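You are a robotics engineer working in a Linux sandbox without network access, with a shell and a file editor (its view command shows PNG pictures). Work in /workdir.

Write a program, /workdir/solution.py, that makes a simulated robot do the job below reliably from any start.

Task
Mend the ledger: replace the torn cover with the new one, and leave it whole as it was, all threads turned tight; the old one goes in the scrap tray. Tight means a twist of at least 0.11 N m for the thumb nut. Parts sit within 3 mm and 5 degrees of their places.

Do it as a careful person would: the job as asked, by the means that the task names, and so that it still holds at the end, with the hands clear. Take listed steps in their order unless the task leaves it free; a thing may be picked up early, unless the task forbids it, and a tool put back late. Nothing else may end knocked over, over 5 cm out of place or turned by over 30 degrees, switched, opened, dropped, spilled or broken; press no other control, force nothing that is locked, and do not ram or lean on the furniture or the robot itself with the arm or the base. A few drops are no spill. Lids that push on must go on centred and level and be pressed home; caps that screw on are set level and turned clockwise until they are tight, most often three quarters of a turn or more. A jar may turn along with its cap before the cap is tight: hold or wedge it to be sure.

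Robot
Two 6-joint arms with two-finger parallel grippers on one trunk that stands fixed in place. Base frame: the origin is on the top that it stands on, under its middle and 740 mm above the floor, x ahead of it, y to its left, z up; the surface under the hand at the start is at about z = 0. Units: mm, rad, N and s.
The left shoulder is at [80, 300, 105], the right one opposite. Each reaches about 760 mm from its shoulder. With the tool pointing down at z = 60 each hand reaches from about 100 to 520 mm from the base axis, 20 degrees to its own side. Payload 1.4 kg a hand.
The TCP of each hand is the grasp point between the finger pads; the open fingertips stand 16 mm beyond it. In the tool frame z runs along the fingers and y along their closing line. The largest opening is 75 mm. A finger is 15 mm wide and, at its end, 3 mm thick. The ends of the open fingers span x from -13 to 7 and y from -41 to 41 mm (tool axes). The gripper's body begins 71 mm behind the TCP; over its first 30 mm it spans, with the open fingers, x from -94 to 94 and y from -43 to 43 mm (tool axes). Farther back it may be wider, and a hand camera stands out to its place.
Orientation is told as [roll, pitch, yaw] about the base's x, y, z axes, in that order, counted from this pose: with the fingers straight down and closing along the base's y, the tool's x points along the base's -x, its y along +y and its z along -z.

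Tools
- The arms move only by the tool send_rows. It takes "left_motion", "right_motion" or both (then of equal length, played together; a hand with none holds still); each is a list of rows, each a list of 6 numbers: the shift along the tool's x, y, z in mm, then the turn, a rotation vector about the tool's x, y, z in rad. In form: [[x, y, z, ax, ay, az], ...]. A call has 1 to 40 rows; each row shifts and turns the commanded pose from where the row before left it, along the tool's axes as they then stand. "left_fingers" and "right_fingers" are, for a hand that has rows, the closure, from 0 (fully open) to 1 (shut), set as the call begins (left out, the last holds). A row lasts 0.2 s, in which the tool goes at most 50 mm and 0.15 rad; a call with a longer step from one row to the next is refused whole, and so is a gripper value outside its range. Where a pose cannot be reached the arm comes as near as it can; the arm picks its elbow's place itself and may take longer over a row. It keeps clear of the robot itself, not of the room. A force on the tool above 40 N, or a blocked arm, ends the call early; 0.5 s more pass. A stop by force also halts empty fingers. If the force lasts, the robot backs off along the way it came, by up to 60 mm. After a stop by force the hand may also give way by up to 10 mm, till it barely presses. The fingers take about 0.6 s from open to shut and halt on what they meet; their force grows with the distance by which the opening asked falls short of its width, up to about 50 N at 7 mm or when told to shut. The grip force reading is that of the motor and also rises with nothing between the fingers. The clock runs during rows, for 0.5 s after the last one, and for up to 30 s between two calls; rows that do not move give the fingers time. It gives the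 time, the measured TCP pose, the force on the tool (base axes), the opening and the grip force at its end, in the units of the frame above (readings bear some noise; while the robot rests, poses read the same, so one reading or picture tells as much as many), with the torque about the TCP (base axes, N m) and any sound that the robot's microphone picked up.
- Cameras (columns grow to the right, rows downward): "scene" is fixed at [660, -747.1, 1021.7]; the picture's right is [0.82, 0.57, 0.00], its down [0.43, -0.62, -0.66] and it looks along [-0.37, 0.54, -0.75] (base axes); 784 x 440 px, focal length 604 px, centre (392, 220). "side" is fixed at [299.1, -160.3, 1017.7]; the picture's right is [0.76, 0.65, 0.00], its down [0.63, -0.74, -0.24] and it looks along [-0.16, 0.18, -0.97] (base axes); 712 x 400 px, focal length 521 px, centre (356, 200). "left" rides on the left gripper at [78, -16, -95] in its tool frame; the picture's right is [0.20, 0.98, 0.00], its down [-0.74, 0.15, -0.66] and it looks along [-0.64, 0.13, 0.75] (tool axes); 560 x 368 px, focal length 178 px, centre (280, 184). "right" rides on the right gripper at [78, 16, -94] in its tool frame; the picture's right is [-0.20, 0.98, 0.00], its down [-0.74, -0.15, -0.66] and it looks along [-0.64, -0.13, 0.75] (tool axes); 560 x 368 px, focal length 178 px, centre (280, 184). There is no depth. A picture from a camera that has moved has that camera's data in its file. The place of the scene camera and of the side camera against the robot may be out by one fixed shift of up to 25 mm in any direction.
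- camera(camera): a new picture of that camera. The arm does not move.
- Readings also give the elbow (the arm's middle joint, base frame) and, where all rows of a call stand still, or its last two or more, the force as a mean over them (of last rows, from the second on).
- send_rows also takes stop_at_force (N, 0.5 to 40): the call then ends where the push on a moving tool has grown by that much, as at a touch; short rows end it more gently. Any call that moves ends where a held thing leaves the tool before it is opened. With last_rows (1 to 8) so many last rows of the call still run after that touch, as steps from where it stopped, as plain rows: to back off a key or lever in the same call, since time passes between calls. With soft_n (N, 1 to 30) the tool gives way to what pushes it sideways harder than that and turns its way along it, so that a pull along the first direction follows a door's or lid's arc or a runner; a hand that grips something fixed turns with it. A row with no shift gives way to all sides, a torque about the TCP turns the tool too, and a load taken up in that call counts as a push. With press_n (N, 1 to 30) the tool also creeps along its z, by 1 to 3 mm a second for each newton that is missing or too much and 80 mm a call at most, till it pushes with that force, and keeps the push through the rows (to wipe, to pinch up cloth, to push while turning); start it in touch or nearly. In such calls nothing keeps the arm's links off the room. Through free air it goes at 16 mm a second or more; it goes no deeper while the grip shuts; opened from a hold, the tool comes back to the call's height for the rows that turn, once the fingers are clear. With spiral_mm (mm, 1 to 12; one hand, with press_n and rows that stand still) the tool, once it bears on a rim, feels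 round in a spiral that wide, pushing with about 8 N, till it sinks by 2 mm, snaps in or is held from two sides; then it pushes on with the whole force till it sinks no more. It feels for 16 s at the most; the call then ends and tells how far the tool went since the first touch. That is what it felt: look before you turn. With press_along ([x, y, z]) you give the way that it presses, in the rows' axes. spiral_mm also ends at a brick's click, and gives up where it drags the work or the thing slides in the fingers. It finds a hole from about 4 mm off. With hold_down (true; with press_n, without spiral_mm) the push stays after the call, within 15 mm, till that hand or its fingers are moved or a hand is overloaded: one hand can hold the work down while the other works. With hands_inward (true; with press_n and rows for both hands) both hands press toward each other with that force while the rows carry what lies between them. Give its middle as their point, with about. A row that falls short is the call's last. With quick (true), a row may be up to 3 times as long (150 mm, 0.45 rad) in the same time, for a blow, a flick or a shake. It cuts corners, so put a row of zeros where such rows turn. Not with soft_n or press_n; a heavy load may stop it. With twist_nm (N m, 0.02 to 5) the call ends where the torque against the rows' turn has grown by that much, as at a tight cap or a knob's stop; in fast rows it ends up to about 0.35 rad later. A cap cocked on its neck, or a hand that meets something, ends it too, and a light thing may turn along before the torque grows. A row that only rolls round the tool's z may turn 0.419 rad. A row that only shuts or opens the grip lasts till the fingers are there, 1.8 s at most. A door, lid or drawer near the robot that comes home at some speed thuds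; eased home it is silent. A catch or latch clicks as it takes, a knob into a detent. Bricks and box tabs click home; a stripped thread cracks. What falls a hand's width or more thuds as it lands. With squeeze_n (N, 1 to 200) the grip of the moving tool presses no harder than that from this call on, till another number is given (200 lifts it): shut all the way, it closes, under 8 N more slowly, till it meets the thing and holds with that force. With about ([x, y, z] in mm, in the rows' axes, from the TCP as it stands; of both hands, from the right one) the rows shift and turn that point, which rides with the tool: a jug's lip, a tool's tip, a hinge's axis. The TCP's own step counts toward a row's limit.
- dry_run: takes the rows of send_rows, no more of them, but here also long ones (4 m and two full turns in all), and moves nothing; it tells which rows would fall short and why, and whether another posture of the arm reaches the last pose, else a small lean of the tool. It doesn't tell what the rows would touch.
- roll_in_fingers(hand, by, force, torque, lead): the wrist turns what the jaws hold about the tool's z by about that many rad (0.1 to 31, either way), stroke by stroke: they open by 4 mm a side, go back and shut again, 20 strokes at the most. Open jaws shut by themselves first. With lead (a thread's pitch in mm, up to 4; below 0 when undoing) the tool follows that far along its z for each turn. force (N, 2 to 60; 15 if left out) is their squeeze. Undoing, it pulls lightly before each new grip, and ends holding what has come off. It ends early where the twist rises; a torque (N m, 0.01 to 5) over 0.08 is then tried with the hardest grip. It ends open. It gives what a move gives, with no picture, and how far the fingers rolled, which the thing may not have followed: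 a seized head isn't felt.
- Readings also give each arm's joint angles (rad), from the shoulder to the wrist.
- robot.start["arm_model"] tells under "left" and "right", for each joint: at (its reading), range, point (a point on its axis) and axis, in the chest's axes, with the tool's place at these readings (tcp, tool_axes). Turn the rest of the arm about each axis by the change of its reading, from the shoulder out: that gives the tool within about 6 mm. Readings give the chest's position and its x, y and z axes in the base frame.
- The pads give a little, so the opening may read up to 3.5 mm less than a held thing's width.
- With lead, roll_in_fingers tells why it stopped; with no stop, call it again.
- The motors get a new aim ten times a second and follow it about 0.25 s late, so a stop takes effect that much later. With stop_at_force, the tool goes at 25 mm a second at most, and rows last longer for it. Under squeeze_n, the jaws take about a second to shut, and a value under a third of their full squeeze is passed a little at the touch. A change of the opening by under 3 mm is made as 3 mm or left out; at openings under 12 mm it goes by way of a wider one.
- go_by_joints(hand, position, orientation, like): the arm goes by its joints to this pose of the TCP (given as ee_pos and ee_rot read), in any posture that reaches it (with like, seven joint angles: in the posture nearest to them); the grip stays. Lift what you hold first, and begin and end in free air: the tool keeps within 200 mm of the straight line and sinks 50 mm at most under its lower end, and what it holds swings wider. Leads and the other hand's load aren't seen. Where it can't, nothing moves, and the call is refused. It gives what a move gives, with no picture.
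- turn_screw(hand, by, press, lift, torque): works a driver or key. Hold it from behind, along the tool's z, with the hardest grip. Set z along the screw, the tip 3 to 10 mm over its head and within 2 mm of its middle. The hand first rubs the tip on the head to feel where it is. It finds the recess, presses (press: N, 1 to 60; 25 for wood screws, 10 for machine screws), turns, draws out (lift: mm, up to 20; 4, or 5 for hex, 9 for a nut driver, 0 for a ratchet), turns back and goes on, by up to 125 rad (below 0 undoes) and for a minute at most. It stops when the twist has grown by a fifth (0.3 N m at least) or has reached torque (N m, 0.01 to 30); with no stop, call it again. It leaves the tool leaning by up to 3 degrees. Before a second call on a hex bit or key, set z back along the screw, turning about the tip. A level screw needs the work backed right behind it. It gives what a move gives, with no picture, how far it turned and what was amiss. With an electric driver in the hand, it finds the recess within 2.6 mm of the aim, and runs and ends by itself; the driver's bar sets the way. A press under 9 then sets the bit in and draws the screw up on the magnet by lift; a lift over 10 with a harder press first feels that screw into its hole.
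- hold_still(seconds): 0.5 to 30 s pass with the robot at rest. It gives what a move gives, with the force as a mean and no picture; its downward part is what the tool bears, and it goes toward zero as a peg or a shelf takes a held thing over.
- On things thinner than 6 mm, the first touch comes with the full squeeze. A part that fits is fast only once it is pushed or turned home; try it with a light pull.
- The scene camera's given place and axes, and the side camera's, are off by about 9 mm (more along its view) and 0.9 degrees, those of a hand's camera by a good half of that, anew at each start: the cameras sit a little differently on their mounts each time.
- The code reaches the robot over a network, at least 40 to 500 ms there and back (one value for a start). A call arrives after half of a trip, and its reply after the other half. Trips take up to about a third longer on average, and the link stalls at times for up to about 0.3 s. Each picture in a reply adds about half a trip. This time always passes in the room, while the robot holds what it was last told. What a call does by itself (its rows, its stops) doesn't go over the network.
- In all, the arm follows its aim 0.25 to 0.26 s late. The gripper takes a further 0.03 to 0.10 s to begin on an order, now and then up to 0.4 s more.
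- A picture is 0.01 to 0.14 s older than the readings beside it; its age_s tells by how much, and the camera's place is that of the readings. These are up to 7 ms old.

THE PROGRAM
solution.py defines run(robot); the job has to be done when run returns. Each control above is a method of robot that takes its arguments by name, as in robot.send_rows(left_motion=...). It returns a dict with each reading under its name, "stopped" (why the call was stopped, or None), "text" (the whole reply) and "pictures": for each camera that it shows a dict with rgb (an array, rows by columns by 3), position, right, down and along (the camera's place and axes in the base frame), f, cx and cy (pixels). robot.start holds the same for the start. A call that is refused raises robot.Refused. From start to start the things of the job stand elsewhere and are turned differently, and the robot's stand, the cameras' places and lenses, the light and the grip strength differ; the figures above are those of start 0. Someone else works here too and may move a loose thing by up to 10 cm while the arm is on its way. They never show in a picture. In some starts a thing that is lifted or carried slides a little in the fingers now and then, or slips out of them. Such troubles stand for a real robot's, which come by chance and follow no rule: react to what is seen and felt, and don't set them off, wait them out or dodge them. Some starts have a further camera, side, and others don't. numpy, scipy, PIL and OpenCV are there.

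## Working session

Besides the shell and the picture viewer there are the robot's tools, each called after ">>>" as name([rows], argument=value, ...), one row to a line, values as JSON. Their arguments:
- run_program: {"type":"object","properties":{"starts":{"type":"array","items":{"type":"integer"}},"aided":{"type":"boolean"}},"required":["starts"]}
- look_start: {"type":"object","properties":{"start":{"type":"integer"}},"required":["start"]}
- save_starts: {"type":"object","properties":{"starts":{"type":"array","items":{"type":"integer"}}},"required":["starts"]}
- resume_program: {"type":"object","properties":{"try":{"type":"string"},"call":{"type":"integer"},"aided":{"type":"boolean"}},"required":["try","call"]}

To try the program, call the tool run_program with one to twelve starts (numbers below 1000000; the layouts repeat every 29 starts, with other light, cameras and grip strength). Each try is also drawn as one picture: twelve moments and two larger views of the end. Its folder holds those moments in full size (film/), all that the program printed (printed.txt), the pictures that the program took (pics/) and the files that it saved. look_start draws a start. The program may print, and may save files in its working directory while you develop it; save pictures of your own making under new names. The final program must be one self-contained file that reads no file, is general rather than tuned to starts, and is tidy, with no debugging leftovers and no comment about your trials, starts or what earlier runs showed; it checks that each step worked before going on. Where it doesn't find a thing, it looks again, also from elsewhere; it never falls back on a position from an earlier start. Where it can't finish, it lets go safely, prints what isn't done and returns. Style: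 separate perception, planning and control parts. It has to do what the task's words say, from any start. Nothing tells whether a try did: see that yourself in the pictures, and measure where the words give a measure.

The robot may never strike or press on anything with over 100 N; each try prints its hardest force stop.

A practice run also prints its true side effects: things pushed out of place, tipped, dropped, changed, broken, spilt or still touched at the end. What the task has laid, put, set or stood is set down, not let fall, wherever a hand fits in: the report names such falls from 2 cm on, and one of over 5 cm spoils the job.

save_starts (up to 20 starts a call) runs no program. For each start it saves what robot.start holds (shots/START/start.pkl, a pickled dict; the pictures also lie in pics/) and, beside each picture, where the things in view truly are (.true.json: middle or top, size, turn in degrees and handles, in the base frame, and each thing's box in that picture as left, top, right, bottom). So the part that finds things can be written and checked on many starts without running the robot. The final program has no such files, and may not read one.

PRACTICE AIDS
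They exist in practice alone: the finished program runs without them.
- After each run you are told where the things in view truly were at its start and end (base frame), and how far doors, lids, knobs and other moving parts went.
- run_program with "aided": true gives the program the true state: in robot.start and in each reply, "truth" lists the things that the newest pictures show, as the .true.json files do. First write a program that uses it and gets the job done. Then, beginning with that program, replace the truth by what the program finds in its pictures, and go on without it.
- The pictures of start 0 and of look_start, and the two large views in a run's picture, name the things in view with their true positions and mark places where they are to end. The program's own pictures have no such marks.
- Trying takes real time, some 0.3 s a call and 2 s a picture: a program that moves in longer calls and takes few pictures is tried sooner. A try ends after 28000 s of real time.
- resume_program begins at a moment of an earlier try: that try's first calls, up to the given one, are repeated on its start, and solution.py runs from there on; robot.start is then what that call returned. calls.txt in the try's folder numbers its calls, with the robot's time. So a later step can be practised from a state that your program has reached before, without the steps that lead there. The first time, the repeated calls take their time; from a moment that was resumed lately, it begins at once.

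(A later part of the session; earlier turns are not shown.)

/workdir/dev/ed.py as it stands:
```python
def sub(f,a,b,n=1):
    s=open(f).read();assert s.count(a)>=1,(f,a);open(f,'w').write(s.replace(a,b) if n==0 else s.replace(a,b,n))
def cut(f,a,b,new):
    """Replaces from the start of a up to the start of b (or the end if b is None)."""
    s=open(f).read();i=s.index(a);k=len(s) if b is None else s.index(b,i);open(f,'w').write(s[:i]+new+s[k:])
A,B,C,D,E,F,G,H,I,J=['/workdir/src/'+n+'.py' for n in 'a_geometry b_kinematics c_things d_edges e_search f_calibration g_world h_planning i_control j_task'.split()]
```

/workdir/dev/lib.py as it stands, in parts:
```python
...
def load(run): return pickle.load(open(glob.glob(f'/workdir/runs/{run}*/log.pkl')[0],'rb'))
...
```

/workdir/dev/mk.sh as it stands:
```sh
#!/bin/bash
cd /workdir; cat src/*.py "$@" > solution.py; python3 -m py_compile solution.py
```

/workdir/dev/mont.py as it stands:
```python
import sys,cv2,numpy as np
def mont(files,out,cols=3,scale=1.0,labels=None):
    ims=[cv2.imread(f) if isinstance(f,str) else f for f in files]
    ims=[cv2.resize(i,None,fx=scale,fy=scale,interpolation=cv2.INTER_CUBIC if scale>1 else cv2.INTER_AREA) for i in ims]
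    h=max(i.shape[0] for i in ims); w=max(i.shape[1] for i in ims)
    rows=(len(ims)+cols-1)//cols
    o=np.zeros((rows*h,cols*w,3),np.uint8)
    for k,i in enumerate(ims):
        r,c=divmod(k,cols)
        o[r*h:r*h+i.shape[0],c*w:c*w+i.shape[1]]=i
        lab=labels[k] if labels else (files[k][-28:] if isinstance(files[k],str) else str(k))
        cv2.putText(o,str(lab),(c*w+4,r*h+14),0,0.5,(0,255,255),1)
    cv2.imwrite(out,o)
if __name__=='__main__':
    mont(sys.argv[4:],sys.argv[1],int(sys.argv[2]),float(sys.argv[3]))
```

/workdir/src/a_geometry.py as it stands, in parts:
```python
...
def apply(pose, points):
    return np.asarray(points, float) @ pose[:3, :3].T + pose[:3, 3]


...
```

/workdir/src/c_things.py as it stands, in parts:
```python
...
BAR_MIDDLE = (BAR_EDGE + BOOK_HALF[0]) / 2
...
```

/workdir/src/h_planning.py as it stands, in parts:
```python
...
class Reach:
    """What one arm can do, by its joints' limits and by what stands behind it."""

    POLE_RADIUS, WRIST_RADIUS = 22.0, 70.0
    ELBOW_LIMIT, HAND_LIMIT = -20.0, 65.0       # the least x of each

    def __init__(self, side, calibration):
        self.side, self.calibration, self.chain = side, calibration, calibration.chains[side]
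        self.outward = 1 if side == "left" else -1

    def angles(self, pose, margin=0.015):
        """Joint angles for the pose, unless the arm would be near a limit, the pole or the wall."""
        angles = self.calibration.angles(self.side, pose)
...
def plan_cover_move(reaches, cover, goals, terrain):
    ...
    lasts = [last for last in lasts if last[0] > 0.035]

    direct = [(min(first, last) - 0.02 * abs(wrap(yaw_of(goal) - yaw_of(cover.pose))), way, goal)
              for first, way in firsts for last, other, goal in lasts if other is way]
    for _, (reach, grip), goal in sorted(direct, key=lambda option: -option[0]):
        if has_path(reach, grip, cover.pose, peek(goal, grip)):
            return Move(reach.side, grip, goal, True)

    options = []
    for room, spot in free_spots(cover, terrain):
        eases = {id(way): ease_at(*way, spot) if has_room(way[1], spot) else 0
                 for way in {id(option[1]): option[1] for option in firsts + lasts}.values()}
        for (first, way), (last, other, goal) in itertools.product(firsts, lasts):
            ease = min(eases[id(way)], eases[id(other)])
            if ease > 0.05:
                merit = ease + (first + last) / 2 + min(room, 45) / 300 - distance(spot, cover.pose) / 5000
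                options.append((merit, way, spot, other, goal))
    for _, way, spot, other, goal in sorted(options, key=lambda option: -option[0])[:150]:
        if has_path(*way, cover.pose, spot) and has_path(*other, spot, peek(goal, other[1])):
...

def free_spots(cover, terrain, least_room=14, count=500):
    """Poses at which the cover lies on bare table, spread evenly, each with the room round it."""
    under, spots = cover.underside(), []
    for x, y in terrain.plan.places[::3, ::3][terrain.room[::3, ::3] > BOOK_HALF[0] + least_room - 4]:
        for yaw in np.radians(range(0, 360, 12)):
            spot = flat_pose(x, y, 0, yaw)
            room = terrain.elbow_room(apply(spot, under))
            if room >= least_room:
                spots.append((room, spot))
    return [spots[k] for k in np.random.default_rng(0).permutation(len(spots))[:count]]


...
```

```bash
cd /workdir; cat > dev/z5.py <<'EOF'
import sys;sys.path.insert(0,'dev')
from ed import *
sub(H,'''    options = []
    for room, spot in free_spots(cover, terrain):
''','''    def is_within_reach(spot):
        bar = apply(spot, (BAR_MIDDLE, 0, 0))
        return all(any(np.linalg.norm(bar - way[0].chain.foot) < Reach.RADIUS for _, way, *_ in choices)
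                   for choices in (firsts, lasts))

    options = []
    for room, spot in [spot for spot in free_spots(cover, terrain) if is_within_reach(spot[1])][:800]:
''')
sub(H,'def free_spots(cover, terrain, least_room=14, count=500):','def free_spots(cover, terrain, least_room=14):')
sub(H,'"""Poses at which the cover lies on bare table, spread evenly, each with the room round it."""','"""Poses at which the cover lies on bare table, in mixed order, each with the room round it."""')
sub(H,'permutation(len(spots))[:count]]','permutation(len(spots))]')
sub(H,"    POLE_RADIUS, WRIST_RADIUS = 22.0, 70.0\n","    RADIUS = 535.0                              # from its foot, with the fingers down\n    POLE_RADIUS, WRIST_RADIUS = 22.0, 70.0\n")
EOF
python dev/z5.py; cd dev; time OMP_NUM_THREADS=1 python plan_all.py 0 2 4 6 7 11 15 19 21 26; cd ..; dev/mk.sh dev/debug.py; python -c "import solution"
```

```text
 0 f485 l4.0 (160,130 r60) l4.0 (200,160 r32) L | R(275,-180 r41) L | ok ok views [5, 5]
 2 f510 l4.0 (200,250 r45) l4.0 (450,200 r60) L | R(260,-120 r47) L | ok ok views [5, 5]
 4 f445 l4.0 (120,80 r65) l4.0 (130,10 r57) L | R(260,-180 r25) L | ok ok views [5, 5]
 6 f520 l4.0 (390,120 r60) l4.0 (460,90 r60) L | R(290,-180 r49) L | ok ok views [5, 5]
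 7 f495 l4.0 (180,130 r60) l4.0 (310,160 r35) L | R(185,-135 r21) L | ok ok views [5, 5]
11 f510 l4.0 (130,150 r45) l4.0 (390,130 r65) L | R(290,-180 r50) L | ok ok views [5, 5]
15 f475 l4.0 (160,130 r60) l4.0 (280,160 r35) L | R(275,-180 r34) L | ok ok views [5, 5]
19 f510 l4.0 (180,130 r62) l4.0 (420,160 r30) L | R(275,-165 r30) L | ok ok views [5, 5]
21 f520 l4.0 (240,250 r35) l4.0 (470,220 r50) L | R(230,-105 r47) L | ok ok views [5, 5]
26 f520 l4.0 (220,130 r62) l4.0 (330,150 r45) L | R(275,-210 r29) L | ok ok views [5, 5]
real	0m17.706s
user	0m34.139s
sys	0m0.153s
```

>>> run_program(starts=[0,1,2,3,5,6,7,8,10,18,26,27], aided=true)

```text
start 0: the program ran to its end; ended at 1222 s after 401 calls; force stops 0; side effects: none; picture: runs/020_start0/film.png
truly, at the start (base frame, mm): post-bound ledger middle [343.0, 62.0, 23.0], turned 98.0 degrees; new cover middle [252.0, -244.0, 6.0], turned -20.0 degrees; thumb nut middle [403.0, 141.0, 46.0], turned 98.0 degrees; thumb nut middle [264.0, 121.0, 46.0], turned 98.0 degrees; torn cover middle [343.0, 62.0, 33.0], turned 98.0 degrees; scrap top [305.0, 295.0, 4.0], turned 90.0 degrees; scrap tray middle [305.0, 295.0, 14.0], turned 90.0 degrees; pocket volume middle [305.0, -434.0, 62.0], turned 90.0 degrees; pocket volume middle [305.0, -488.0, 62.0], turned 90.0 degrees; sorting stand middle [305.0, -515.0, 19.0], turned 90.0 degrees; pocket volume middle [305.0, -542.0, 62.0], turned -90.0 degrees; pocket volume middle [305.0, -596.0, 62.0], turned 90.0 degrees
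truly, at the end (base frame, mm): post-bound ledger middle [422.0, 28.0, 23.0], turned 142.0 degrees; new cover middle [423.0, 28.0, 33.0], turned 142.0 degrees; thumb nut middle [411.0, 126.0, 46.0], turned -89.0 degrees; thumb nut middle [325.0, 16.0, 46.0], turned -140.0 degrees; torn cover middle [304.0, 290.0, 10.0], turned 90.0 degrees; scrap top [305.0, 295.0, 4.0], turned 90.0 degrees; pocket volume middle [305.0, -434.0, 62.0], turned 90.0 degrees; pocket volume middle [305.0, -488.0, 62.0], turned 90.0 degrees; scrap tray middle [305.0, 295.0, 14.0], turned 90.0 degrees; pocket volume middle [305.0, -542.0, 62.0], turned -90.0 degrees; sorting stand middle [305.0, -515.0, 19.0], turned 90.0 degrees; pocket volume middle [305.0, -596.0, 62.0], turned 90.0 degrees; teak book case middle [285.0, -760.0, 40.0], turned 90.0 degrees
the hand was pushed off the nut's middle
The ledger is mended.
calls 402 sim 1221 real 1156 troubles 1

start 1: the program ran to its end; ended at 1862 s after 660 calls; force stops 0; side effects: none; picture: runs/020_start1/film.png
truly, at the start (base frame, mm): post-bound ledger middle [212.0, -33.0, 23.0], turned 79.0 degrees; new cover middle [282.0, -294.0, 6.0], turned 77.0 degrees; thumb nut middle [294.0, 21.0, 46.0], turned 79.0 degrees; thumb nut middle [157.0, 49.0, 46.0], turned 79.0 degrees; torn cover middle [212.0, -33.0, 33.0], turned 79.0 degrees; scrap top [305.0, 245.0, 4.0], turned 90.0 degrees; scrap tray middle [305.0, 245.0, 14.0], turned 90.0 degrees; pocket volume middle [305.0, -484.0, 62.0], turned 90.0 degrees; pocket volume middle [305.0, -538.0, 62.0], turned 90.0 degrees; sorting stand middle [305.0, -565.0, 19.0], turned 90.0 degrees; pocket volume middle [305.0, -592.0, 62.0], turned -90.0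 degrees; pocket volume middle [305.0, -646.0, 62.0], turned 90.0 degrees
truly, at the end (base frame, mm): post-bound ledger middle [224.0, -5.0, 23.0], turned 67.0 degrees; new cover middle [225.0, -5.0, 33.0], turned 67.0 degrees; thumb nut middle [324.0, 88.0, 7.0], turned 98.0 degrees; thumb nut middle [114.0, 163.0, 7.0], turned -75.0 degrees; torn cover middle [304.0, 242.0, 10.0], turned 90.0 degrees; scrap top [305.0, 245.0, 4.0], turned 90.0 degrees; pocket volume middle [305.0, -484.0, 62.0], turned 90.0 degrees; scrap tray middle [305.0, 245.0, 14.0], turned 90.0 degrees; pocket volume middle [305.0, -538.0, 62.0], turned 90.0 degrees; pocket volume middle [305.0, -592.0, 62.0], turned -90.0 degrees; sorting stand middle [305.0, -565.0, 19.0], turned 90.0 degrees; pocket volume middle [305.0, -646.0, 62.0], turned 90.0 degrees
the nut has jammed above its seat
the nut does not come off
the nut has jammed above its seat
no hand can take the thumb nut
no hand can take the thumb nut
no hand can take the thumb nut
no hand can take the thumb nut
no hand can take the thumb nut
Not done: the thumb nuts are not both tight on the new cover
calls 661 sim 1861 real 1689 troubles 8

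start 2: the program ran to its end; ended at 297 s after 108 calls; force stops 0; side effects: none; picture: runs/020_start2/film.png
truly, at the start (base frame, mm): post-bound ledger middle [286.0, 126.0, 23.0], turned 98.0 degrees; new cover middle [238.0, -128.0, 6.0], turned -119.0 degrees; thumb nut middle [346.0, 204.0, 46.0], turned 98.0 degrees; thumb nut middle [207.0, 186.0, 46.0], turned 98.0 degrees; torn cover middle [286.0, 126.0, 33.0], turned 98.0 degrees; scrap top [305.0, 395.0, 4.0], turned 90.0 degrees; pocket volume middle [305.0, -334.0, 62.0], turned 90.0 degrees; scrap tray middle [305.0, 395.0, 14.0], turned 90.0 degrees; pocket volume middle [305.0, -388.0, 62.0], turned 90.0 degrees; sorting stand middle [305.0, -415.0, 19.0], turned 90.0 degrees; pocket volume middle [305.0, -442.0, 62.0], turned -90.0 degrees; pocket volume middle [305.0, -496.0, 62.0], turned 90.0 degrees
truly, at the end (base frame, mm): post-bound ledger middle [286.0, 130.0, 23.0], turned 96.0 degrees; new cover middle [238.0, -128.0, 6.0], turned -119.0 degrees; thumb nut middle [348.0, 206.0, 46.0], turned 96.0 degrees; thumb nut middle [179.0, 226.0, 7.0], turned 114.0 degrees; torn cover middle [286.0, 130.0, 33.0], turned 96.0 degrees; scrap top [305.0, 395.0, 4.0], turned 90.0 degrees; pocket volume middle [305.0, -334.0, 62.0], turned 90.0 degrees; pocket volume middle [305.0, -388.0, 62.0], turned 90.0 degrees; pocket volume middle [305.0, -442.0, 62.0], turned -90.0 degrees; sorting stand middle [305.0, -415.0, 19.0], turned 90.0 degrees; scrap tray middle [305.0, 395.0, 14.0], turned 90.0 degrees; pocket volume middle [305.0, -496.0, 62.0], turned 90.0 degrees; teak book case middle [285.0, -660.0, 40.0], turned 90.0 degrees; picture card middle [-4.0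, -660.0, 133.0], turned 90.0 degrees
the left arm did not get where it was sent
the left arm did not get where it was sent
the left arm did not get where it was sent
no hand can take the thumb nut
no hand can take the thumb nut
no hand can take the thumb nut
no hand can take the thumb nut
no hand can take the thumb nut
no hand can take the thumb nut
no hand can take the thumb nut
Not done: the torn cover is not in the scrap tray; the new cover is not on the ledger; the thumb nuts are not both tight on the new cover
calls 109 sim 296 real 275 troubles 10

start 3: the program ran to its end; ended at 1114 s after 424 calls; force stops 0; side effects: none; picture: runs/020_start3/film.png
truly, at the start (base frame, mm): post-bound ledger middle [284.0, -14.0, 23.0], turned 85.0 degrees; new cover middle [279.0, -272.0, 6.0], turned 161.0 degrees; thumb nut middle [360.0, 50.0, 46.0], turned 85.0 degrees; thumb nut middle [220.0, 61.0, 46.0], turned 85.0 degrees; torn cover middle [284.0, -14.0, 33.0], turned 85.0 degrees; scrap top [255.0, 245.0, 4.0], turned 90.0 degrees; scrap tray middle [255.0, 245.0, 14.0], turned 90.0 degrees; pocket volume middle [255.0, -484.0, 62.0], turned 90.0 degrees; pocket volume middle [255.0, -538.0, 62.0], turned 90.0 degrees; sorting stand middle [255.0, -565.0, 19.0], turned 90.0 degrees; pocket volume middle [255.0, -592.0, 62.0], turned -90.0 degrees; pocket volume middle [255.0, -646.0, 62.0], turned 90.0 degrees
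truly, at the end (base frame, mm): post-bound ledger middle [291.0, -15.0, 23.0], turned 83.0 degrees; new cover middle [290.0, -14.0, 33.0], turned 83.0 degrees; thumb nut middle [369.0, 46.0, 46.0], turned 112.0 degrees; thumb nut middle [230.0, 63.0, 46.0], turned 153.0 degrees; torn cover middle [256.0, 241.0, 10.0], turned 90.0 degrees; scrap top [255.0, 245.0, 4.0], turned 90.0 degrees; pocket volume middle [255.0, -484.0, 62.0], turned 90.0 degrees; scrap tray middle [255.0, 245.0, 14.0], turned 90.0 degrees; pocket volume middle [255.0, -538.0, 62.0], turned 90.0 degrees; pocket volume middle [255.0, -592.0, 62.0], turned -90.0 degrees; sorting stand middle [255.0, -565.0, 19.0], turned 90.0 degrees; pocket volume middle [255.0, -646.0, 62.0], turned 90.0 degrees
the new cover is not where it was
The ledger is mended.
calls 425 sim 1114 real 1056 troubles 1

start 5: the program ran to its end; ended at 1068 s after 371 calls; force stops 0; side effects: none; picture: runs/020_start5/film.png
truly, at the start (base frame, mm): post-bound ledger middle [241.0, -78.0, 23.0], turned 79.0 degrees; new cover middle [336.0, -324.0, 6.0], turned 1.0 degrees; thumb nut middle [322.0, -23.0, 46.0], turned 79.0 degrees; thumb nut middle [185.0, 3.0, 46.0], turned 79.0 degrees; torn cover middle [241.0, -78.0, 33.0], turned 79.0 degrees; scrap top [305.0, 195.0, 4.0], turned 90.0 degrees; scrap tray middle [305.0, 195.0, 14.0], turned 90.0 degrees; pocket volume middle [305.0, -534.0, 62.0], turned 90.0 degrees; pocket volume middle [305.0, -588.0, 62.0], turned 90.0 degrees; sorting stand middle [305.0, -615.0, 19.0], turned 90.0 degrees; pocket volume middle [305.0, -642.0, 62.0], turned -90.0 degrees; pocket volume middle [305.0, -696.0, 62.0], turned 90.0 degrees
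truly, at the end (base frame, mm): post-bound ledger middle [245.0, -81.0, 23.0], turned 79.0 degrees; new cover middle [245.0, -81.0, 33.0], turned 79.0 degrees; thumb nut middle [326.0, -26.0, 46.0], turned -108.0 degrees; thumb nut middle [189.0, 1.0, 46.0], turned -171.0 degrees; torn cover middle [307.0, 191.0, 10.0], turned 90.0 degrees; scrap top [305.0, 195.0, 4.0], turned 90.0 degrees; pocket volume middle [305.0, -534.0, 62.0], turned 90.0 degrees; scrap tray middle [305.0, 195.0, 14.0], turned 90.0 degrees; pocket volume middle [305.0, -588.0, 62.0], turned 90.0 degrees; sorting stand middle [305.0, -615.0, 19.0], turned 90.0 degrees; pocket volume middle [305.0, -642.0, 62.0], turned -90.0 degrees; pocket volume middle [305.0, -696.0, 62.0], turned 90.0 degrees
The ledger is mended.
calls 372 sim 1068 real 983 troubles 0

start 6: the program ran to its end; ended at 701 s after 268 calls; force stops 0; side effects: none; picture: runs/020_start6/film.png
truly, at the start (base frame, mm): post-bound ledger middle [224.0, 65.0, 23.0], turned 99.0 degrees; new cover middle [287.0, -247.0, 6.0], turned 131.0 degrees; thumb nut middle [282.0, 145.0, 46.0], turned 99.0 degrees; thumb nut middle [144.0, 123.0, 46.0], turned 99.0 degrees; torn cover middle [224.0, 65.0, 33.0], turned 99.0 degrees; scrap top [305.0, 295.0, 4.0], turned 90.0 degrees; scrap tray middle [305.0, 295.0, 14.0], turned 90.0 degrees; pocket volume middle [305.0, -434.0, 62.0], turned 90.0 degrees; pocket volume middle [305.0, -488.0, 62.0], turned 90.0 degrees; sorting stand middle [305.0, -515.0, 19.0], turned 90.0 degrees; pocket volume middle [305.0, -542.0, 62.0], turned -90.0 degrees; pocket volume middle [305.0, -596.0, 62.0], turned 90.0 degrees
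truly, at the end (base frame, mm): post-bound ledger middle [224.0, 69.0, 23.0], turned 98.0 degrees; new cover middle [224.0, 69.0, 33.0], turned 98.0 degrees; thumb nut middle [393.0, 129.0, 7.0], turned 119.0 degrees; thumb nut middle [142.0, 191.0, 7.0], turned 33.0 degrees; torn cover middle [304.0, 289.0, 10.0], turned 90.0 degrees; scrap top [305.0, 295.0, 4.0], turned 90.0 degrees; pocket volume middle [305.0, -434.0, 62.0], turned 90.0 degrees; scrap tray middle [305.0, 295.0, 14.0], turned 90.0 degrees; pocket volume middle [305.0, -488.0, 62.0], turned 90.0 degrees; pocket volume middle [305.0, -542.0, 62.0], turned -90.0 degrees; sorting stand middle [305.0, -515.0, 19.0], turned 90.0 degrees; pocket volume middle [305.0, -596.0, 62.0], turned 90.0 degrees; teak book case middle [285.0, -760.0, 40.0], turned 90.0 degrees
no hand can take the thumb nut
no hand can take the thumb nut
no hand can take the thumb nut
no hand can take the thumb nut
no hand can take the thumb nut
no hand can take the thumb nut
no hand can take the thumb nut
Not done: the thumb nuts are not both tight on the new cover
calls 269 sim 701 real 655 troubles 7

start 7: the program ran to its end; ended at 1071 s after 431 calls; force stops 0; side effects: none; picture: runs/020_start7/film.png
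truly, at the start (base frame, mm): post-bound ledger middle [352.0, 44.0, 23.0], turned 110.0 degrees; new cover middle [297.0, -221.0, 6.0], turned -124.0 degrees; thumb nut middle [394.0, 133.0, 46.0], turned 110.0 degrees; thumb nut middle [262.0, 86.0, 46.0], turned 110.0 degrees; torn cover middle [352.0, 44.0, 33.0], turned 110.0 degrees; scrap top [305.0, 295.0, 4.0], turned 90.0 degrees; scrap tray middle [305.0, 295.0, 14.0], turned 90.0 degrees; pocket volume middle [305.0, -434.0, 62.0], turned 90.0 degrees; pocket volume middle [305.0, -488.0, 62.0], turned 90.0 degrees; sorting stand middle [305.0, -515.0, 19.0], turned 90.0 degrees; pocket volume middle [305.0, -542.0, 62.0], turned -90.0 degrees; pocket volume middle [305.0, -596.0, 62.0], turned 90.0 degrees
truly, at the end (base frame, mm): post-bound ledger middle [391.0, 37.0, 23.0], turned 137.0 degrees; new cover middle [392.0, 37.0, 33.0], turned 137.0 degrees; thumb nut middle [388.0, 136.0, 46.0], turned -80.0 degrees; thumb nut middle [292.0, 34.0, 46.0], turned -167.0 degrees; torn cover middle [303.0, 289.0, 10.0], turned 90.0 degrees; scrap top [305.0, 295.0, 4.0], turned 90.0 degrees; pocket volume middle [305.0, -434.0, 62.0], turned 90.0 degrees; pocket volume middle [305.0, -488.0, 62.0], turned 90.0 degrees; scrap tray middle [305.0, 295.0, 14.0], turned 90.0 degrees; pocket volume middle [305.0, -542.0, 62.0], turned -90.0 degrees; sorting stand middle [305.0, -515.0, 19.0], turned 90.0 degrees; pocket volume middle [305.0, -596.0, 62.0], turned 90.0 degrees; teak book case middle [285.0, -760.0, 40.0], turned 90.0 degrees
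the ledger is not where it was
The ledger is mended.
calls 432 sim 1071 real 1079 troubles 1

start 8: the program ran to its end; ended at 567 s after 214 calls; force stops 0; side effects: none; picture: runs/020_start8/film.png
truly, at the start (base frame, mm): post-bound ledger middle [209.0, -4.0, 23.0], turned 92.0 degrees; new cover middle [278.0, -323.0, 6.0], turned -172.0 degrees; thumb nut middle [277.0, 68.0, 46.0], turned 92.0 degrees; thumb nut middle [137.0, 64.0, 46.0], turned 92.0 degrees; torn cover middle [209.0, -4.0, 33.0], turned 92.0 degrees; scrap top [305.0, 245.0, 4.0], turned 90.0 degrees; scrap tray middle [305.0, 245.0, 14.0], turned 90.0 degrees; pocket volume middle [305.0, -484.0, 62.0], turned 90.0 degrees; pocket volume middle [305.0, -538.0, 62.0], turned 90.0 degrees; sorting stand middle [305.0, -565.0, 19.0], turned 90.0 degrees; pocket volume middle [305.0, -592.0, 62.0], turned -90.0 degrees; pocket volume middle [305.0, -646.0, 62.0], turned 90.0 degrees
truly, at the end (base frame, mm): post-bound ledger middle [210.0, -3.0, 23.0], turned 91.0 degrees; new cover middle [278.0, -323.0, 6.0], turned -172.0 degrees; thumb nut middle [387.0, 72.0, 7.0], turned 113.0 degrees; thumb nut middle [106.0, 135.0, 7.0], turned 42.0 degrees; torn cover middle [304.0, 241.0, 10.0], turned 90.0 degrees; scrap top [305.0, 245.0, 4.0], turned 90.0 degrees; pocket volume middle [305.0, -484.0, 62.0], turned 90.0 degrees; scrap tray middle [305.0, 245.0, 14.0], turned 90.0 degrees; pocket volume middle [305.0, -538.0, 62.0], turned 90.0 degrees; pocket volume middle [305.0, -592.0, 62.0], turned -90.0 degrees; sorting stand middle [305.0, -565.0, 19.0], turned 90.0 degrees; pocket volume middle [305.0, -646.0, 62.0], turned 90.0 degrees
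no hand can bring the new cover to its place
no hand can bring the new cover to its place
the right hand has no clear way to [ 198. -332.   82.]
the right hand has no clear way to [ 198. -332.   82.]
the right hand has no clear way to [ 198. -332.   82.]
no hand can bring the new cover to its place
no hand can bring the new cover to its place
Not done: the new cover is not on the ledger; the thumb nuts are not both tight on the new cover
calls 215 sim 567 real 513 troubles 7

start 10: the program ran to its end; ended at 1034 s after 372 calls; force stops 0; side effects: none; picture: runs/020_start10/film.png
truly, at the start (base frame, mm): post-bound ledger middle [190.0, 75.0, 23.0], turned 86.0 degrees; new cover middle [244.0, -195.0, 6.0], turned 97.0 degrees; thumb nut middle [265.0, 139.0, 46.0], turned 86.0 degrees; thumb nut middle [125.0, 150.0, 46.0], turned 86.0 degrees; torn cover middle [190.0, 75.0, 33.0], turned 86.0 degrees; scrap top [255.0, 345.0, 4.0], turned 90.0 degrees; pocket volume middle [255.0, -384.0, 62.0], turned 90.0 degrees; scrap tray middle [255.0, 345.0, 14.0], turned 90.0 degrees; pocket volume middle [255.0, -438.0, 62.0], turned 90.0 degrees; sorting stand middle [255.0, -465.0, 19.0], turned 90.0 degrees
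truly, at the end (base frame, mm): post-bound ledger middle [188.0, 78.0, 23.0], turned 87.0 degrees; new cover middle [189.0, 77.0, 33.0], turned 87.0 degrees; thumb nut middle [262.0, 143.0, 46.0], turned -156.0 degrees; thumb nut middle [122.0, 151.0, 46.0], turned -165.0 degrees; torn cover middle [252.0, 340.0, 10.0], turned 90.0 degrees; scrap top [255.0, 345.0, 4.0], turned 90.0 degrees; pocket volume middle [255.0, -384.0, 62.0], turned 90.0 degrees; pocket volume middle [255.0, -438.0, 62.0], turned 90.0 degrees; scrap tray middle [255.0, 345.0, 14.0], turned 90.0 degrees; pocket volume middle [255.0, -492.0, 62.0], turned -90.0 degrees; sorting stand middle [255.0, -465.0, 19.0], turned 90.0 degrees; pocket volume middle [255.0, -546.0, 62.0], turned 90.0 degrees; teak book case middle [235.0, -710.0, 40.0], turned 90.0 degrees
The ledger is mended.
calls 373 sim 1034 real 1043 troubles 0

start 18: the program ran to its end; ended at 472 s after 177 calls; force stops 0; side effects: none; picture: runs/020_start18/film.png
truly, at the start (base frame, mm): post-bound ledger middle [223.0, 96.0, 23.0], turned 71.0 degrees; new cover middle [224.0, -163.0, 6.0], turned 86.0 degrees; thumb nut middle [312.0, 139.0, 46.0], turned 71.0 degrees; thumb nut middle [179.0, 184.0, 46.0], turned 71.0 degrees; torn cover middle [223.0, 96.0, 33.0], turned 71.0 degrees; scrap top [255.0, 345.0, 4.0], turned 90.0 degrees; pocket volume middle [255.0, -384.0, 62.0], turned 90.0 degrees; scrap tray middle [255.0, 345.0, 14.0], turned 90.0 degrees; pocket volume middle [255.0, -438.0, 62.0], turned 90.0 degrees; sorting stand middle [255.0, -465.0, 19.0], turned 90.0 degrees; pocket volume middle [255.0, -492.0, 62.0], turned -90.0 degrees; pocket volume middle [255.0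, -546.0, 62.0], turned 90.0 degrees
truly, at the end (base frame, mm): post-bound ledger middle [222.0, 98.0, 23.0], turned 71.0 degrees; new cover middle [224.0, -163.0, 6.0], turned 86.0 degrees; thumb nut middle [311.0, 141.0, 46.0], turned 71.0 degrees; thumb nut middle [149.0, 124.0, 42.0], turned -123.0 degrees; torn cover middle [222.0, 98.0, 33.0], turned 71.0 degrees; scrap top [255.0, 345.0, 4.0], turned 90.0 degrees; pocket volume middle [255.0, -384.0, 62.0], turned 90.0 degrees; pocket volume middle [255.0, -438.0, 62.0], turned 90.0 degrees; scrap tray middle [255.0, 345.0, 14.0], turned 90.0 degrees; pocket volume middle [255.0, -492.0, 62.0], turned -90.0 degrees; sorting stand middle [255.0, -465.0, 19.0], turned 90.0 degrees; pocket volume middle [255.0, -546.0, 62.0], turned 90.0 degrees; teak book case middle [235.0, -710.0, 40.0], turned 90.0 degrees
there is no room for the thumb nut
there is no room for the thumb nut
the thumb nut is not where it was
the thumb nut is not where it was
the fingers did not close on the thumb nut
no hand can take the thumb nut
the thumb nut is not where it was
no hand can take the thumb nut
no hand can take the thumb nut
Not done: the torn cover is not in the scrap tray; the new cover is not on the ledger; the thumb nuts are not both tight on the new cover
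calls 178 sim 471 real 520 troubles 9

start 26: the program ran to its end; ended at 673 s after 249 calls; force stops 0; side effects: none; picture: runs/020_start26/film.png
truly, at the start (base frame, mm): post-bound ledger middle [328.0, 13.0, 23.0], turned 109.0 degrees; new cover middle [268.0, -268.0, 6.0], turned 177.0 degrees; thumb nut middle [372.0, 101.0, 46.0], turned 109.0 degrees; thumb nut middle [239.0, 56.0, 46.0], turned 109.0 degrees; torn cover middle [328.0, 13.0, 33.0], turned 109.0 degrees; scrap top [305.0, 295.0, 4.0], turned 90.0 degrees; scrap tray middle [305.0, 295.0, 14.0], turned 90.0 degrees; pocket volume middle [305.0, -434.0, 62.0], turned 90.0 degrees; pocket volume middle [305.0, -488.0, 62.0], turned 90.0 degrees; sorting stand middle [305.0, -515.0, 19.0], turned 90.0 degrees; pocket volume middle [305.0, -542.0, 62.0], turned -90.0 degrees; pocket volume middle [305.0, -596.0, 62.0], turned 90.0 degrees
truly, at the end (base frame, mm): post-bound ledger middle [326.0, 15.0, 23.0], turned 108.0 degrees; new cover middle [335.0, -195.0, 6.0], turned 95.0 degrees; thumb nut middle [456.0, 143.0, 7.0], turned 131.0 degrees; thumb nut middle [207.0, 128.0, 7.0], turned 122.0 degrees; torn cover middle [304.0, 290.0, 10.0], turned 90.0 degrees; scrap top [305.0, 295.0, 4.0], turned 90.0 degrees; pocket volume middle [305.0, -434.0, 62.0], turned 90.0 degrees; pocket volume middle [305.0, -488.0, 62.0], turned 90.0 degrees; scrap tray middle [305.0, 295.0, 14.0], turned 90.0 degrees; pocket volume middle [305.0, -542.0, 62.0], turned -90.0 degrees; sorting stand middle [305.0, -515.0, 19.0], turned 90.0 degrees; pocket volume middle [305.0, -596.0, 62.0], turned 90.0 degrees; teak book case middle [285.0, -760.0, 40.0], turned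 90.0 degrees
the new cover is not where it was
the left hand has no clear way to [ 325. -121.   82.]
the left hand has no clear way to [ 325. -121.   82.]
the left hand has no clear way to [ 325. -121.   82.]
the left hand has no clear way to [ 325. -121.   82.]
the left hand has no clear way to [ 325. -121.   82.]
the left hand has no clear way to [ 326. -121.   82.]
Not done: the new cover is not on the ledger; the thumb nuts are not both tight on the new cover
calls 250 sim 673 real 556 troubles 7

start 27: the program ran to its end; ended at 651 s after 246 calls; force stops 0; side effects: none; picture: runs/020_start27/film.png
truly, at the start (base frame, mm): post-bound ledger middle [198.0, -104.0, 23.0], turned 118.0 degrees; new cover middle [253.0, -378.0, 6.0], turned 93.0 degrees; thumb nut middle [227.0, -10.0, 46.0], turned 118.0 degrees; thumb nut middle [103.0, -76.0, 46.0], turned 118.0 degrees; torn cover middle [198.0, -104.0, 33.0], turned 118.0 degrees; scrap top [305.0, 195.0, 4.0], turned 90.0 degrees; scrap tray middle [305.0, 195.0, 14.0], turned 90.0 degrees; pocket volume middle [305.0, -534.0, 62.0], turned 90.0 degrees; pocket volume middle [305.0, -588.0, 62.0], turned 90.0 degrees; sorting stand middle [305.0, -615.0, 19.0], turned 90.0 degrees; pocket volume middle [305.0, -642.0, 62.0], turned -90.0 degrees; pocket volume middle [305.0, -696.0, 62.0], turned 90.0 degrees
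truly, at the end (base frame, mm): post-bound ledger middle [225.0, -26.0, 23.0], turned 125.0 degrees; new cover middle [253.0, -378.0, 6.0], turned 93.0 degrees; thumb nut middle [242.0, 72.0, 46.0], turned 125.0 degrees; thumb nut middle [120.0, 23.0, 7.0], turned 144.0 degrees; torn cover middle [224.0, -26.0, 33.0], turned 125.0 degrees; scrap top [308.0, 209.0, 4.0], turned 89.0 degrees; pocket volume middle [305.0, -534.0, 62.0], turned 90.0 degrees; scrap tray middle [308.0, 209.0, 14.0], turned 89.0 degrees; pocket volume middle [305.0, -588.0, 62.0], turned 90.0 degrees; sorting stand middle [305.0, -615.0, 19.0], turned 90.0 degrees; pocket volume middle [305.0, -642.0, 62.0], turned -90.0 degrees; pocket volume middle [305.0, -696.0, 62.0], turned 90.0 degrees
the left arm did not get where it was sent
the left arm did not get where it was sent
the left arm did not get where it was sent
the left arm did not get where it was sent
the left arm did not get where it was sent
the left arm did not get where it was sent
the left arm did not get where it was sent
Not done: the torn cover is not in the scrap tray; the new cover is not on the ledger; the thumb nuts are not both tight on the new cover
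calls 247 sim 651 real 580 troubles 16
```

```bash
cd /workdir/dev; cat > led.py <<'EOF'
"""led.py RUN... : calls at which the ledger truly moved by more than 2.5 mm or 2 deg"""
from lib import *
for run in sys.argv[1:]:
    L=load(run);last=None;out=[]
    for i,(n,k,r) in enumerate(L):
        for t in r.get('truth') or []:
            if 'ledger' in t['name']:
                v=np.array([*t['centre'][:2],t['yaw']])
                if last is None: last=v
                if np.abs(v-last)[:2].max()>2.5 or abs(v[2]-last[2])>1.5: out.append(f'{i}:{(v-last).astype(int).tolist()}');last=v
    print(run,' '.join(out))
EOF
python led.py 020_start{0,1,2,3,5,6,7,8,10,18,26,27}; grep -n "STEP\|!!" ../runs/020_start0/trace.txt | cut -c1-100
```

```text
020_start0 258:[3, -2, 0] 272:[3, -1, -1] 280:[3, 1, -1] 344:[3, 1, -1] 364:[3, 0, -1] 365:[65, -34, 47]
020_start1 120:[-1, 3, 0]
020_start2 68:[0, 3, -2]
020_start3 68:[3, 2, -1] 270:[3, -3, -1]
020_start5 115:[0, -3, 1] 269:[3, 0, -1]
020_start6 66:[0, 3, -1]
020_start7 115:[-2, 3, 0] 356:[11, -6, 10] 377:[26, -4, 18] 380:[3, 0, -1]
020_start8 
020_start10 120:[-1, 3, 0]
020_start18 
020_start26 108:[-1, 3, -1]
020_start27 175:[-2, -3, 0] 179:[12, 20, 3] 185:[-6, -5, -1] 189:[26, 62, 6] 222:[-2, 3, -1]
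1:  0 STEP survey at call 0
28: 22 STEP take_nut_off at call 22
79: 88 STEP take_nut_off at call 88
129:146 STEP scrap_torn_cover at call 146
153:169 STEP fit_new_cover at call 169
203:235 STEP put_nut_on at call 235
244:291 STEP put_nut_on at call 291
294:365 !! trouble the hand was pushed off the nut's middle
297:367 STEP tighten_nut at call 367
316:392 STEP check_work at call 392
325:399 STEP None at call 399
```

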